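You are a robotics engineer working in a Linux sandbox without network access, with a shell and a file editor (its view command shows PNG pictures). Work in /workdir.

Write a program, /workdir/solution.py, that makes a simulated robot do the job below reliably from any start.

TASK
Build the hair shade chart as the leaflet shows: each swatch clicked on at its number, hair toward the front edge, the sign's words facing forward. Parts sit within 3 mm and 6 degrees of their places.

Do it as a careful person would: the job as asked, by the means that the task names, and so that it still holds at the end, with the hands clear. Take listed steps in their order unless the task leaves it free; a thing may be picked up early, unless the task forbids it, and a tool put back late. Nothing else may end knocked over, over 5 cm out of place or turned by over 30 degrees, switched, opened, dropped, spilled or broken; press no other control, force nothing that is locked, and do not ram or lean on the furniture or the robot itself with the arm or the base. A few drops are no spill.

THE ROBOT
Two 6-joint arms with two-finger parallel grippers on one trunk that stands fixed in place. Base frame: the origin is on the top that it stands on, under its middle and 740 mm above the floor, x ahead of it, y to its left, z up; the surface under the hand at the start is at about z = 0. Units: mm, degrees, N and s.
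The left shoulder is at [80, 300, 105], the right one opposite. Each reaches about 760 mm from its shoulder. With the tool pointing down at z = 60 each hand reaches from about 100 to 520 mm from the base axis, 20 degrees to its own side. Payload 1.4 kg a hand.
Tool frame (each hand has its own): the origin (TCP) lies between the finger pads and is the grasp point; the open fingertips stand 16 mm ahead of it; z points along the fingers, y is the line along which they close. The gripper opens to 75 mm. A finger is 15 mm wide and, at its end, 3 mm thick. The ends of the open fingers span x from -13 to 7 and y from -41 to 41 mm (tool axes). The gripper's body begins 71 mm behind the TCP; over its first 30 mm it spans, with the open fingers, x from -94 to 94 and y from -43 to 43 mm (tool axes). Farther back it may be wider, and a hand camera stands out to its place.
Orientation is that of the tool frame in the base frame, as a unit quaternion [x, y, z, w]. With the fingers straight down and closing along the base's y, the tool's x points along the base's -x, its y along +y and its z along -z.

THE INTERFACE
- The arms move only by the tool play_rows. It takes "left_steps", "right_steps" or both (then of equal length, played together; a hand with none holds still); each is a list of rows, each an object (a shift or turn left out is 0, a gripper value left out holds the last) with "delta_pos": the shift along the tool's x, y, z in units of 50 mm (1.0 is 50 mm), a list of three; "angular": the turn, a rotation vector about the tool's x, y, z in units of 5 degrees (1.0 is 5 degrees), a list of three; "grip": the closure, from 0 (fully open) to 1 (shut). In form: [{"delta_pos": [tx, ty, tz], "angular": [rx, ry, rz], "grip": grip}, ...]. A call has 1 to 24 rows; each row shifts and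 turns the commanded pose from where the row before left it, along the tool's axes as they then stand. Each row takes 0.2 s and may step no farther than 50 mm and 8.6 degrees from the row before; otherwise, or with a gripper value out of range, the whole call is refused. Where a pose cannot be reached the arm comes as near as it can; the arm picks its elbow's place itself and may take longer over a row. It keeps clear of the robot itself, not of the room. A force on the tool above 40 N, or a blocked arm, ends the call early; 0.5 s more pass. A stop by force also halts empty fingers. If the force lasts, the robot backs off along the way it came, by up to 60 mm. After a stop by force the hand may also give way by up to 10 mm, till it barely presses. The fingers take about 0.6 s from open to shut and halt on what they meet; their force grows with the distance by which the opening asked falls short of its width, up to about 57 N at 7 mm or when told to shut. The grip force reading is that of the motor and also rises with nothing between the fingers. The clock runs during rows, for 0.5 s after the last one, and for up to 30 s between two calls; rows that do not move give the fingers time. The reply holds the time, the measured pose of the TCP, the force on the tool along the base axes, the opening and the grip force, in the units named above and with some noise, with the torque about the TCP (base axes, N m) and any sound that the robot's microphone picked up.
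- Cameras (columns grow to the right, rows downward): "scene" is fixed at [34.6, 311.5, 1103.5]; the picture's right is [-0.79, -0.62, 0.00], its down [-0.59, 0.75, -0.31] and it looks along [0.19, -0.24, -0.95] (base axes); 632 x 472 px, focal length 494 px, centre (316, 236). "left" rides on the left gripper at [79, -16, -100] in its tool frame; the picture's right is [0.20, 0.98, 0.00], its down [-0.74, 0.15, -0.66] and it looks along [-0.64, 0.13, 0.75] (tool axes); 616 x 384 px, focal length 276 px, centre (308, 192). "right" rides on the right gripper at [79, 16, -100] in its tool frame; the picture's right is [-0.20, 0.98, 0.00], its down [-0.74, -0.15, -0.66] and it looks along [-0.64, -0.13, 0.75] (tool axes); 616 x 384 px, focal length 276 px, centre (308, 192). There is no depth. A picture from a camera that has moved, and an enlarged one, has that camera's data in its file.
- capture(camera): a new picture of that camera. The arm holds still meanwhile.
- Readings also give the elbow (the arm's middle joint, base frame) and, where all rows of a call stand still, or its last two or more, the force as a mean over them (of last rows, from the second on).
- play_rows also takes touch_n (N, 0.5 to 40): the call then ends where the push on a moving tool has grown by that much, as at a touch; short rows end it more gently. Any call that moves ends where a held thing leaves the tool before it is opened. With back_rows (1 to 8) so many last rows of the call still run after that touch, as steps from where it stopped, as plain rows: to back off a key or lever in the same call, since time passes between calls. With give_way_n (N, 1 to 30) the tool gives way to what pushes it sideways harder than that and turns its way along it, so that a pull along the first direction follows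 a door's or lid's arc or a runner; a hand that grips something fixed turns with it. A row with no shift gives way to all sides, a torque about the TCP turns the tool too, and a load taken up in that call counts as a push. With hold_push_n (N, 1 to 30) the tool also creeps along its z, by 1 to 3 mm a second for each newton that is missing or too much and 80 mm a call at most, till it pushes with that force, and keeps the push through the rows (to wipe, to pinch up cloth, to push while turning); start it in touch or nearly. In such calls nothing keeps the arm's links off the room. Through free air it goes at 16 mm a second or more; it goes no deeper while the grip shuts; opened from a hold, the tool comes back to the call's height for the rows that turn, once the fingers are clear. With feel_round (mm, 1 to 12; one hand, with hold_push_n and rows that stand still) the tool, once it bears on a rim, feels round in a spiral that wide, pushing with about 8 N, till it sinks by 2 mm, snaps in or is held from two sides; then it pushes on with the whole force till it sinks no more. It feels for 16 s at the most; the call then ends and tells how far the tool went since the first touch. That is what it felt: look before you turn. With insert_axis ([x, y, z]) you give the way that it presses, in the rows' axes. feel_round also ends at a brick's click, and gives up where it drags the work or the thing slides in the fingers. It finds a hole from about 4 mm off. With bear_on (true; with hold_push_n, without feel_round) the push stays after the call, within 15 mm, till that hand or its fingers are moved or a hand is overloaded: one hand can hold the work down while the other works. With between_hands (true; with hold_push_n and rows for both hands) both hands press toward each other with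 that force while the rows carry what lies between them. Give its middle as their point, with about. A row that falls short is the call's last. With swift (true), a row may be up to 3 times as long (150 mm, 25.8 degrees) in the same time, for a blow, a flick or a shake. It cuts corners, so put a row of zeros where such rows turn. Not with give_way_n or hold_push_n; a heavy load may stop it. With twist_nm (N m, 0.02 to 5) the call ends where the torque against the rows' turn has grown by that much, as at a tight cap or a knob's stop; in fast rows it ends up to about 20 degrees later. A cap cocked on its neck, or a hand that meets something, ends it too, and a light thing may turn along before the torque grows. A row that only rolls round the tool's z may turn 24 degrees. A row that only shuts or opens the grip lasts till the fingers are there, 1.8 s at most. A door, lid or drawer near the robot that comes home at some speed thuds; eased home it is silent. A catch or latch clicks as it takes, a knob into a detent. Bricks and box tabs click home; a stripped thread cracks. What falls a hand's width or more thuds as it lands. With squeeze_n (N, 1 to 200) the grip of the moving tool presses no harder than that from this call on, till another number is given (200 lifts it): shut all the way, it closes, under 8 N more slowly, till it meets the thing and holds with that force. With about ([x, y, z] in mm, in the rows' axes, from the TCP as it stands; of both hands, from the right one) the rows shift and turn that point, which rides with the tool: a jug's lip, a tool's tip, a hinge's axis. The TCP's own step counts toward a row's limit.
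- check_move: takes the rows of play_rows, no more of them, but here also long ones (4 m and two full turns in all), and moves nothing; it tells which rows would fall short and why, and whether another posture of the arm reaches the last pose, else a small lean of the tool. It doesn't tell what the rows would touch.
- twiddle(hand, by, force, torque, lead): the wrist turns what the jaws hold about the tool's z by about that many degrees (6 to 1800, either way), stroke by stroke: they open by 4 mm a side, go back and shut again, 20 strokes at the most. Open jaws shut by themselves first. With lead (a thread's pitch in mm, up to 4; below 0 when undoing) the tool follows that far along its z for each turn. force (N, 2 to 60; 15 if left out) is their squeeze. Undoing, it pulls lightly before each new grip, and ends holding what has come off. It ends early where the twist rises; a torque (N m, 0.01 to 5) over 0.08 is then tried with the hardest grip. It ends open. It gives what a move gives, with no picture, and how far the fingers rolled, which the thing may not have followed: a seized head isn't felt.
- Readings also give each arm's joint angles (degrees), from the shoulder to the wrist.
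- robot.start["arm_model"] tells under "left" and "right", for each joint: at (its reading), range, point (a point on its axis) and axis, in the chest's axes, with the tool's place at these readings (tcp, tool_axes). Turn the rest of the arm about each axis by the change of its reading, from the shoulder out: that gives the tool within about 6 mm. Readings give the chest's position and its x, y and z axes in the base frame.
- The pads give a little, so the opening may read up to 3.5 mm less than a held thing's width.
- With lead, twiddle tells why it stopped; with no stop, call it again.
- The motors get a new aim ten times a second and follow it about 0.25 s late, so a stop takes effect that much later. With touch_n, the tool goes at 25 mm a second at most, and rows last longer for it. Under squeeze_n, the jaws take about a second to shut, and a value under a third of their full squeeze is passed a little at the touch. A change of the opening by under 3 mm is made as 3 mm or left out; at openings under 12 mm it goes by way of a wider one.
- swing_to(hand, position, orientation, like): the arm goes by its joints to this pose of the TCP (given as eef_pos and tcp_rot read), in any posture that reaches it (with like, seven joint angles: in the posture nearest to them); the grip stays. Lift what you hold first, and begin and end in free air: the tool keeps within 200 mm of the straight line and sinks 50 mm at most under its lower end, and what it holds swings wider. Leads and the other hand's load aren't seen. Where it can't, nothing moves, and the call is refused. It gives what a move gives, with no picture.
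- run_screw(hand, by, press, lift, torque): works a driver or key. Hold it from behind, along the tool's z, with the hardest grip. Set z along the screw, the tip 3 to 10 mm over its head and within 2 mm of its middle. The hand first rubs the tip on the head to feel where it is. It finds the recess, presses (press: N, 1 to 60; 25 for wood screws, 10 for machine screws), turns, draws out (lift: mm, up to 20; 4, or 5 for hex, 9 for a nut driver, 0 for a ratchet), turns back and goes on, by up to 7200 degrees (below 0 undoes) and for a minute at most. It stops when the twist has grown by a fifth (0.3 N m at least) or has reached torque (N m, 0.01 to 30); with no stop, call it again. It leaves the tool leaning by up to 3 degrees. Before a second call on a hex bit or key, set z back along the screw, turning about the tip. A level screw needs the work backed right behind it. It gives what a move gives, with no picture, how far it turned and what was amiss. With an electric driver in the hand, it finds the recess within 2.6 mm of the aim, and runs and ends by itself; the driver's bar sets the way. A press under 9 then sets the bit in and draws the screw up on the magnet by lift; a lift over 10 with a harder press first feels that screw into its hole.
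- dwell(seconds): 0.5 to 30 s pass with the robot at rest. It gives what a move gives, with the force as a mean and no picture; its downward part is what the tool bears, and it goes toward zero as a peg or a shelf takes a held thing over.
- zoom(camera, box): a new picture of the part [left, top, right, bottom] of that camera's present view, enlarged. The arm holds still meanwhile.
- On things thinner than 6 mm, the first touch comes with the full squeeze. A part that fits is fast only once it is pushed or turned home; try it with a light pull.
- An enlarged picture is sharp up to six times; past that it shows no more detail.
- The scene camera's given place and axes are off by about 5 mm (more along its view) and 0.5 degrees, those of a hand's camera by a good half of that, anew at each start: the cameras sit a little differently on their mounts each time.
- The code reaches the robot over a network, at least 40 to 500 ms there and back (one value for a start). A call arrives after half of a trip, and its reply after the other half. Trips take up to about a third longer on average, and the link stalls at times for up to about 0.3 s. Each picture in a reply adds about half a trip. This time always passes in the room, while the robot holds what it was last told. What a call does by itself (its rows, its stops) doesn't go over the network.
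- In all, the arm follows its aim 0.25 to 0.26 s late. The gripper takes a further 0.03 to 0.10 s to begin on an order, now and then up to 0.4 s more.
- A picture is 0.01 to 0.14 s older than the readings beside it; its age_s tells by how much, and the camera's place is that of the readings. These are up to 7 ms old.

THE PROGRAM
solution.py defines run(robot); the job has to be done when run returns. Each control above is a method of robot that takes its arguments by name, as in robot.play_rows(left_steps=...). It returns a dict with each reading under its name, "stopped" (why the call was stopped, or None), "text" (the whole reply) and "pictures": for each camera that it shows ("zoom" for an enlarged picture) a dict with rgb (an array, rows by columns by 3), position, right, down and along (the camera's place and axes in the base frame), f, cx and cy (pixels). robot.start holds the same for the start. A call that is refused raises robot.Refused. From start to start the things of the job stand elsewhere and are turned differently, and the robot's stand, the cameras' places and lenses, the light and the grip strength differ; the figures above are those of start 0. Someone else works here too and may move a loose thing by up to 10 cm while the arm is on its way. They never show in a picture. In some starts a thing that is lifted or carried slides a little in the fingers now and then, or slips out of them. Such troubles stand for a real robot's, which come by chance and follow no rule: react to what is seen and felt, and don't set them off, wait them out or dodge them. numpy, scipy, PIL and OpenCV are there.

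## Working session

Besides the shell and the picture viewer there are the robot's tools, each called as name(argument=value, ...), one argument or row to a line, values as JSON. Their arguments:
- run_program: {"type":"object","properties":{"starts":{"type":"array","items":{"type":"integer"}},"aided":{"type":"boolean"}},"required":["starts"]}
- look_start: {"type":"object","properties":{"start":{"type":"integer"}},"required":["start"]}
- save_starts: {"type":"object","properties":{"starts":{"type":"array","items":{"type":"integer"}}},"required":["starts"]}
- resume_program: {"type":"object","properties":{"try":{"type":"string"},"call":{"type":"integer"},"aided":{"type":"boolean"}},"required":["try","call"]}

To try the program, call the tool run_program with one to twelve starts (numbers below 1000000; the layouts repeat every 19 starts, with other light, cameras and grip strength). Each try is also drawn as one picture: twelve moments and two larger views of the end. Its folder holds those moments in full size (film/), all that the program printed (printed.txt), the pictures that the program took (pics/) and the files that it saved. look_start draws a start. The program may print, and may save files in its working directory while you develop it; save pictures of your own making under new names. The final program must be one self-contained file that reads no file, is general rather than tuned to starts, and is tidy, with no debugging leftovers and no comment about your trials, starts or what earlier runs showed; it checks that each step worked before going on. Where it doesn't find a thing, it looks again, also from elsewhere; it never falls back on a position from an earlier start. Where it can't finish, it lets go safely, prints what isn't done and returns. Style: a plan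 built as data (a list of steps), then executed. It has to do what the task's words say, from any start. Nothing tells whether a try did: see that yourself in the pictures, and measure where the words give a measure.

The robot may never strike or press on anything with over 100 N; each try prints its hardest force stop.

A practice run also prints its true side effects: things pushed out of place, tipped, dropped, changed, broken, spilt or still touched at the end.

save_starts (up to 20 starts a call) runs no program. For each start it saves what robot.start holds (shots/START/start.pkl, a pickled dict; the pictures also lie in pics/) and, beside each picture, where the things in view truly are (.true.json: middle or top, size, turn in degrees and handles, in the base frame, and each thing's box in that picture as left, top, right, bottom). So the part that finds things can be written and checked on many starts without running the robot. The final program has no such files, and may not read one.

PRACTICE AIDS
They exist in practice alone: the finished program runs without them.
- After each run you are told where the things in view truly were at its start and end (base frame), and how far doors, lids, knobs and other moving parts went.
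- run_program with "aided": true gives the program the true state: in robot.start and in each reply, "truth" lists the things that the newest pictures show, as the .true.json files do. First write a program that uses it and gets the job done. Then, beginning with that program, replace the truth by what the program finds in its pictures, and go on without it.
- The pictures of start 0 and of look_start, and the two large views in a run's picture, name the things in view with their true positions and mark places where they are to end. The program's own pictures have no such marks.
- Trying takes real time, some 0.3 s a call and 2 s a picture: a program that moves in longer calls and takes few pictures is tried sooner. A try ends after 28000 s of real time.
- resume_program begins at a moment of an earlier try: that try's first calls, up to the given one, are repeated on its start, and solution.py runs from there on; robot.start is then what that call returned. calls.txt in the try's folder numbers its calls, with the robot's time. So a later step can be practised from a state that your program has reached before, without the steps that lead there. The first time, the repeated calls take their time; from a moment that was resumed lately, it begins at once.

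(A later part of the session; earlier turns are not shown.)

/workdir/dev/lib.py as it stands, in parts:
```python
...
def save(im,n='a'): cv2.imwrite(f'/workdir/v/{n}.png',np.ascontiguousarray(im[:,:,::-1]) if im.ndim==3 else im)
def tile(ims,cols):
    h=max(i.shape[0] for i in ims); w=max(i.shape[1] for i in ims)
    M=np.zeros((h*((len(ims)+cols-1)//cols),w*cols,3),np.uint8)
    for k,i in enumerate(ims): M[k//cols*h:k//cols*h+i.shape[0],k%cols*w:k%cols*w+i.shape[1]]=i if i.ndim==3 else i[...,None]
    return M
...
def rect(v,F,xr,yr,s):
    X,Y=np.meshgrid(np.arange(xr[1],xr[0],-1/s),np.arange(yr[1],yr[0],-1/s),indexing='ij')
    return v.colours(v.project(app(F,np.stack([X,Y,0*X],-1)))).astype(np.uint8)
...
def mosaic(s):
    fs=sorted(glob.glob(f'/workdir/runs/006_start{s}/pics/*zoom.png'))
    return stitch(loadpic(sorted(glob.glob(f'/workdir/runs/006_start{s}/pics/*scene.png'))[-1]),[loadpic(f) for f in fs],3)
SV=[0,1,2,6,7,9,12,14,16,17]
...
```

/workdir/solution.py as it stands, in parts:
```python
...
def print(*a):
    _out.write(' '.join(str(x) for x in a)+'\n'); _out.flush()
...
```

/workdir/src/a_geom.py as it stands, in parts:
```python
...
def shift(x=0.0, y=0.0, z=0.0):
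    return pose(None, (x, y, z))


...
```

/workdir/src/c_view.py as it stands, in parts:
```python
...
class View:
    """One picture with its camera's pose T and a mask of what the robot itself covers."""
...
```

View /workdir/start0/pics/000_scene.png

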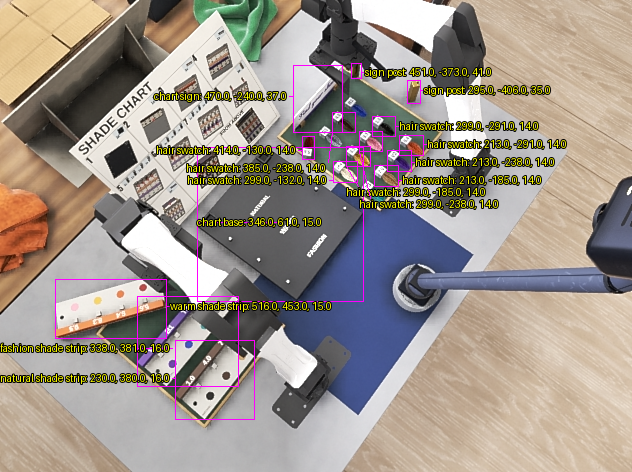

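```bash
cd /workdir; cat dev/mkprints.py; cat solution.py | tail -40; cd dev; cat > /tmp/a.py <<'E'
from lib import *
d=pickle.load(open('../shots/0/start.pkl','rb'))
for h in('left','right'):
    for k,v in d['arm_model'][h].items(): print(h,k,np.array(v).tolist())
print(d.keys())
m=mosaic(7); save(m['rgb'])
E
PYTHONPATH=. python /tmp/a.py
```

```text
from lib import *
import textwrap
L=pickle.load(open('labels.pkl','rb')); order='1.0 4.0 7.0 10.0 5.6 6.4 8.3 9.5 V2 B1 T3 S1'.split(); out=[]
X,Y=np.meshgrid(np.linspace(6,-6,17),np.linspace(9,-9,25),indexing='ij')
for k in order:
    g=cv2.remap(L[k].astype(np.float32),((10.875-Y)*4).astype(np.float32),((9.375-X)*4).astype(np.float32),cv2.INTER_LINEAR)
    out.append(np.clip(np.rint((0.98-g)/(0.98-g.min())*3.2),0,3).astype(np.uint8))
S=Shape([block(0,0,4,192,0,62)],lines=[([(-2,-95,9),(-2,95,9)],(-1,0,0))],bevel=.3); C=pickle.load(open('camT.pkl','rb')); ims=[]
for s,T in((2,shift(470,-240,6)),(16,shift(470,-290,6))):
    v=View(mosaic(s)); v.T=C[s]; w=v.around(app(T,S.corners)); r=fit([w],[(S,T)],T,[3,3,2,.3,.5,.5]); T=r.move@T; print(r.twist,r.score)
    ims.append(rect(w,T@shift(-2)@pose(Ry(-90)),(-10,70),(-100,100),4))
save(tile(ims,1))
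g=cv2.GaussianBlur(np.mean(ims,0).mean(2).astype(np.float32),(0,0),3)
Z,Y=np.meshgrid(np.linspace(52,18,18),np.linspace(88,-88,89),indexing='ij')
g=cv2.remap(g,((100-Y)*4).astype(np.float32),((70-Z)*4).astype(np.float32),cv2.INTER_LINEAR); w=np.percentile(g,60)
sg=np.clip(np.rint((w-g)/(w-g.min())*3.2),0,3).astype(np.uint8)
def pack(a): return '\n'.join('    "%s"'%l for l in textwrap.wrap(base64.b64encode(zlib.compress(np.array(a).tobytes(),9)).decode(),112))
open('prints.txt','w').write('NUMBER_INK = ink(\n%s).reshape(12, -1)\nSIGN_INK = ink(\n%s)\n'%(pack(out),pack(sg)))
        w=logr(A[:3,:3].T@B[:3,:3]); d=B[:3,3]-A[:3,3]
        n=int(max(1,np.ceil(max(np.linalg.norm(d)/step,np.degrees(np.linalg.norm(w))/ang))))
        return [{'delta_pos':list((A[:3,:3]@rotv(w*i/n)).T@d/n/50),'angular':list(np.degrees(w)/n/5)} for i in range(n)]
    def play(s,h,rows,**kw):
        for i in range(0,len(rows),24):
            r=s.call('play_rows',**{h+'_steps':rows[i:i+24]},**kw)
            if r['stopped']: break
        return r
    def goto(s,h,T,n=1,**kw):
        for i in range(n): r=s.play(h,s.rows(s.T(h),T),**kw)
        return r
    def shift(s,h,d,step=30,**kw):
        A=s.T(h); return s.play(h,s.rows(A,pose(None,d)@A,step),**kw)
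    def show(s,h,tag=''):
        T=s.T(h); print(s.n,tag,T[:3,3],np.degrees(logr(T[:3,:3]@DOWN.T)),'F',s.last[h+'_wrist_force'],'q',s.last[h+'_joint angles'],'w',s.last[h+'_gripper_width'])
    def zoomat(s,P,mm,cam='scene'):
        c=s.r.start['pictures'][cam] if cam=='scene' else s.call('capture',camera=cam)['pictures'][cam]
        d=np.array(P)-c['position']; z=d@c['along']; u=c['cx']+c['f']*(d@c['right'])/z; v=c['cy']+c['f']*(d@c['down'])/z
        H,W=c['rgb'].shape[:2]; h=mm*c['f']/z/2; w=h*W/H
        u=np.clip(u,w,W-w); v=np.clip(v,h,H-h)
        return s.call('zoom',camera=cam,box=[int(u-w),int(v-h),int(u+w),int(v+h)])
_out=open('out.txt','w')
def print(*a):
    _out.write(' '.join(str(x) for x in a)+'\n'); _out.flush()
def tool(p,yaw=0,tilt=0,side=0): return pose(Rz(yaw)@Rx(side)@Ry(-tilt)@DOWN,p)
def run(robot):
    b=Bot(robot)
    try:
        steps={}
        for h in ['left','right']:
            A=Arm(robot.start['arm_model'][h],np.array(robot.start['chest position']))
            q0=A.q0; q1=np.array([0,10,85,55,90,0.]); q2=q1+[-100,0,0,0,0,0]
            Ts=[A.fk(q0+(q1-q0)*s) for s in np.linspace(0,1,5)]+[A.fk(q1+(q2-q1)*s) for s in np.linspace(0,1,17)[1:]]
            steps[h+'_steps']=sum([b.rows(a,c,50,8.5) for a,c in zip(Ts,Ts[1:])],[])+[{}]*2
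        b.call('play_rows',**steps); b.show('left'); b.show('right')
        b.call('capture',camera='scene')
        for j in range(3):
            for i in range(3):
                b.call('zoom',camera='scene',box=[i*632/3,j*472/3,(i+1)*632/3,(j+1)*472/3])
    finally: b.dump()Traceback (most recent call last):
  File "/tmp/a.py", line 1, in <module>
    from lib import *
  File "/workdir/dev/lib.py", line 2, in <module>
    for _f in sorted(glob.glob('/workdir/src/*.py')): exec(compile(open(_f).read(),_f,'exec'))
                                                      ~~~~^^^^^^^^^^^^^^^^^^^^^^^^^^^^^^^^^^^^
  File "/workdir/src/a_geom.py", line 6, in <module>
    import cv2
ModuleNotFoundError: No module named 'cv2'
```

```bash
cd /workdir/dev; echo $PYTHONPATH; cp /tmp/a.py a.py; python a.py
```

```text
left at [0.42, 25.7, 0.0, 76.05, 79.76, 89.64, 0.38]
left range [[-148.0, 173.0], [-88.0, 118.0], [0.0, 0.0], [2.0, 175.0], [-88.0, 88.0], [2.0, 178.0], [-118.0, 118.0]]
left point [[60.0, 300.0, -40.9], [80.0, 299.8, 0.0], [80.0, 299.8, 0.0], [194.5, 299.0, 237.9], [446.6, 297.1, 246.7], [484.1, 296.9, 171.7], [443.7, 297.0, 137.5]]
left axis [[0.0, 0.0, -1.0], [0.0074, 1.0, 0.0], [0.0, 0.0, 0.0], [0.0074, 1.0, 0.0], [0.0074, 1.0, 0.0], [0.9996, -0.0074, -0.0265], [0.0266, 0.006, 0.9996]]
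left slides [False, False, False, False, False, False, False]
left tcp [396.2, 296.2, 7.7]
left tool_axes [[-0.9996, 0.0008, 0.0266], [0.0006, 1.0, -0.006], [-0.0266, -0.006, -0.9996]]
right at [0.38, 26.62, 0.0, 73.28, 82.02, 89.64, 0.47]
right range [[-148.0, 173.0], [-88.0, 118.0], [0.0, 0.0], [2.0, 175.0], [-88.0, 88.0], [2.0, 178.0], [-118.0, 118.0]]
right point [[60.0, -300.0, -40.9], [80.0, -299.8, 0.0], [80.0, -299.8, 0.0], [198.3, -299.1, 236.0], [450.0, -297.4, 253.0], [487.0, -297.2, 177.7], [446.3, -297.2, 143.8]]
right axis [[0.0, 0.0, 1.0], [-0.0067, 1.0, 0.0], [0.0, 0.0, 0.0], [-0.0067, 1.0, 0.0], [-0.0067, 1.0, 0.0], [-0.9994, -0.0067, 0.0336], [-0.0336, 0.006, -0.9994]]
right slides [False, False, False, False, False, False, False]
right tcp [397.9, -296.4, 14.3]
right tool_axes [[-0.9994, 0.0015, 0.0336], [0.0017, 1.0, 0.0059], [-0.0336, 0.006, -0.9994]]
dict_keys(['stopped', 'text', 't', 'left_eef_pos', 'left_tcp_rot', 'left_wrist_force', 'left_wrist_torque', 'left_gripper_width', 'left_gripper_force', 'left_joint angles', 'left_elbow', 'right_eef_pos', 'right_tcp_rot', 'right_wrist_force', 'right_wrist_torque', 'right_gripper_width', 'right_gripper_force', 'right_joint angles', 'right_elbow', 'chest position', 'chest axes', 'pictures', 'arm_model'])
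```

View /workdir/v/a.png

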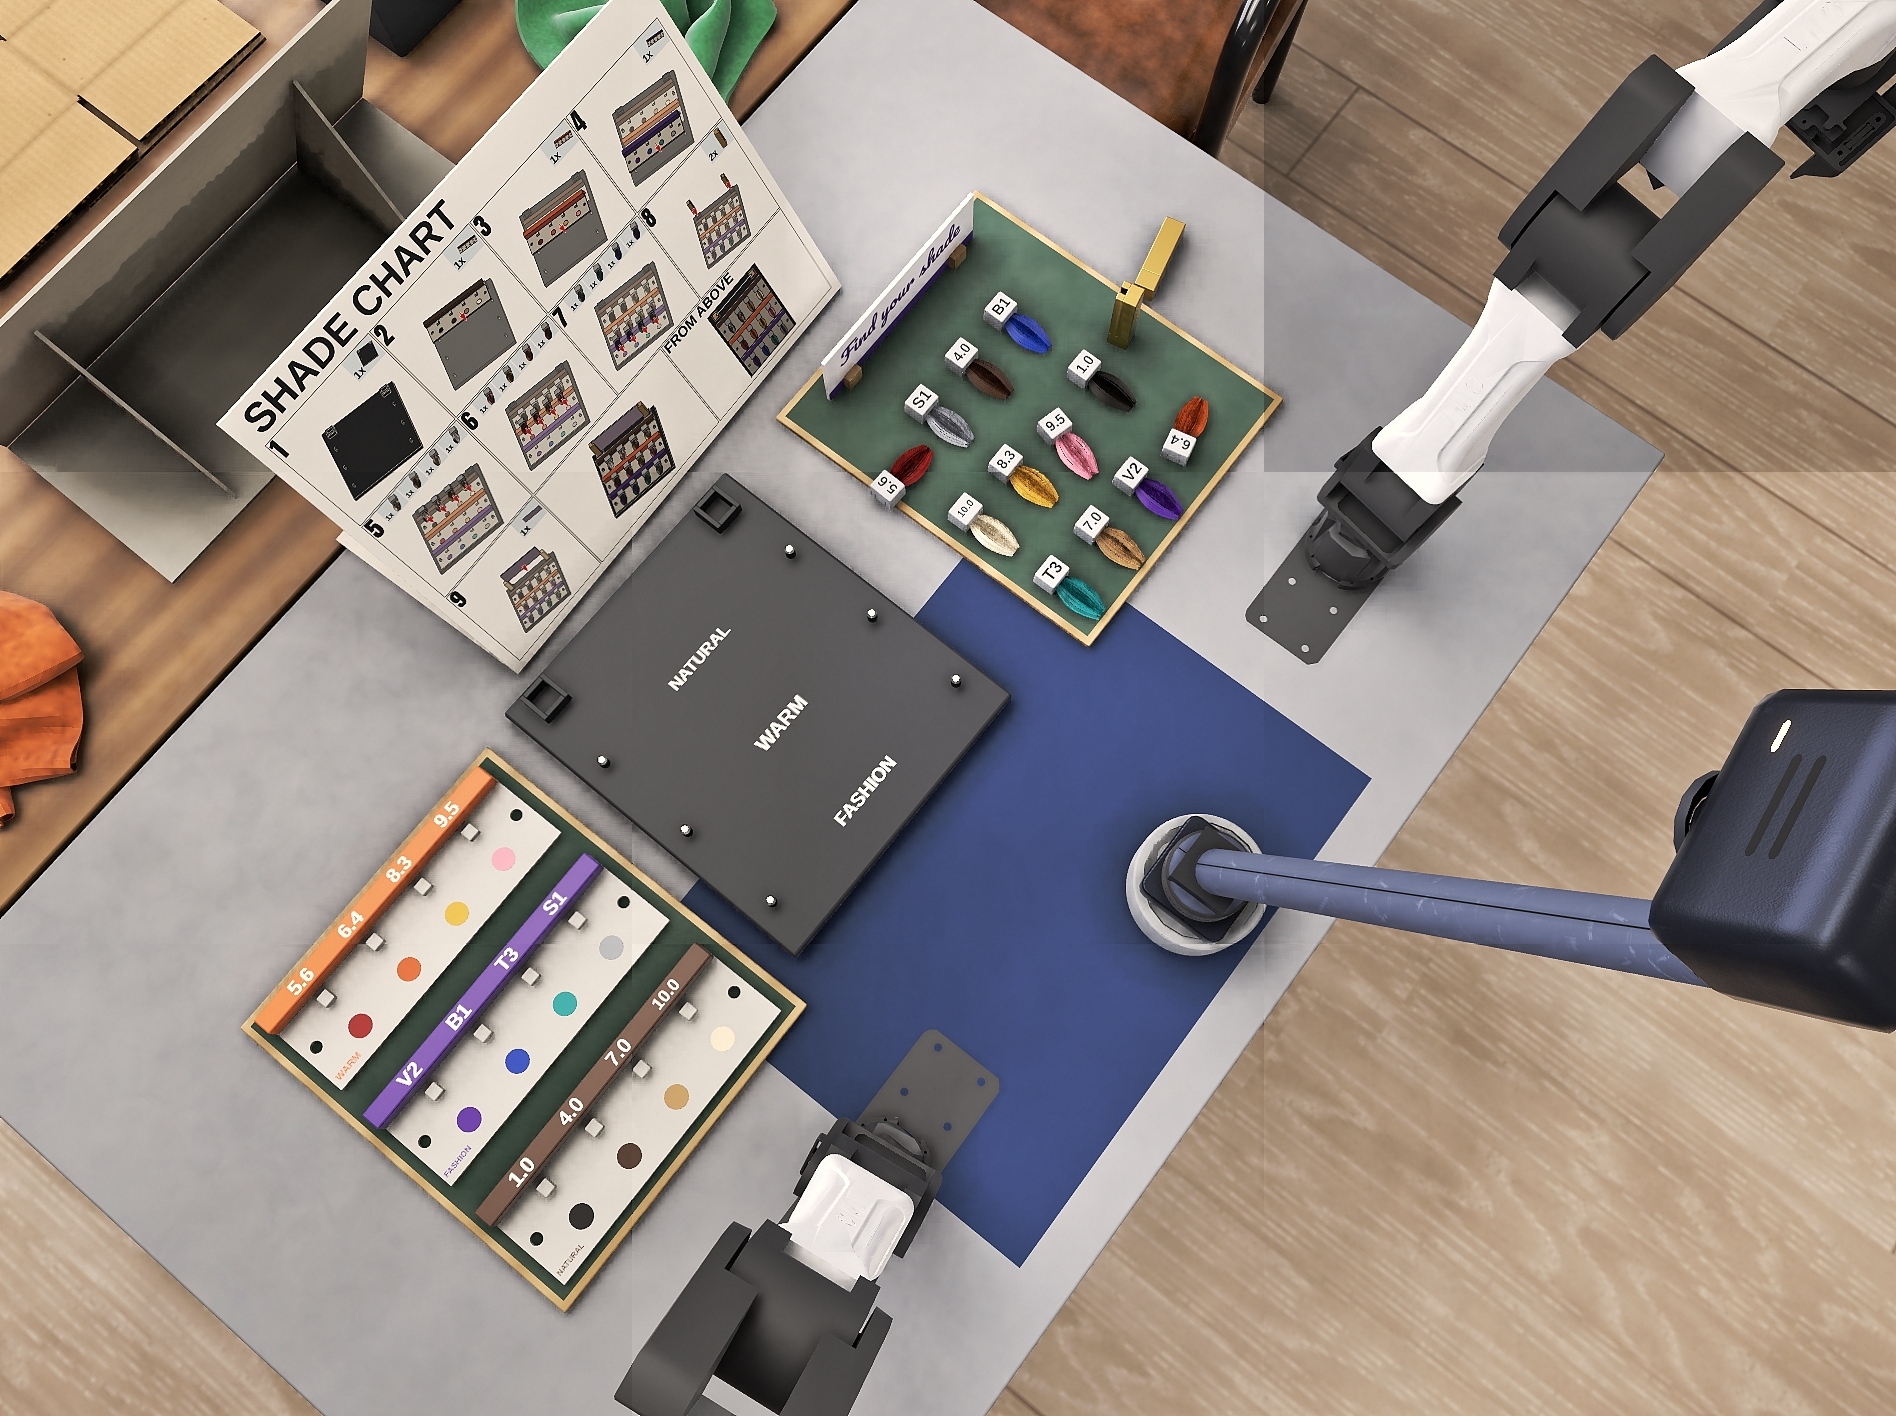

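```bash
cd /workdir/dev; cat > a.py <<'E'
from lib import *
ims=[]
for s in range(0,19,2):
    d=pickle.load(open(f'../shots/{s}/start.pkl','rb'))
    for h in('left','right'): ims.append(cv2.resize(d['pictures'][h]['rgb'],None,fx=.7,fy=.7,interpolation=cv2.INTER_AREA))
save(tile(ims,4))
C=pickle.load(open('camT.pkl','rb')); ims=[]
for s in SV:
    v=View(mosaic(s)); v.T=C[s]; ims.append(rect(v,shift(0,0,12),(100,640),(-540,640),.6))
save(tile(ims,2),'b')
E
python a.py
```

```text
(no output)
```

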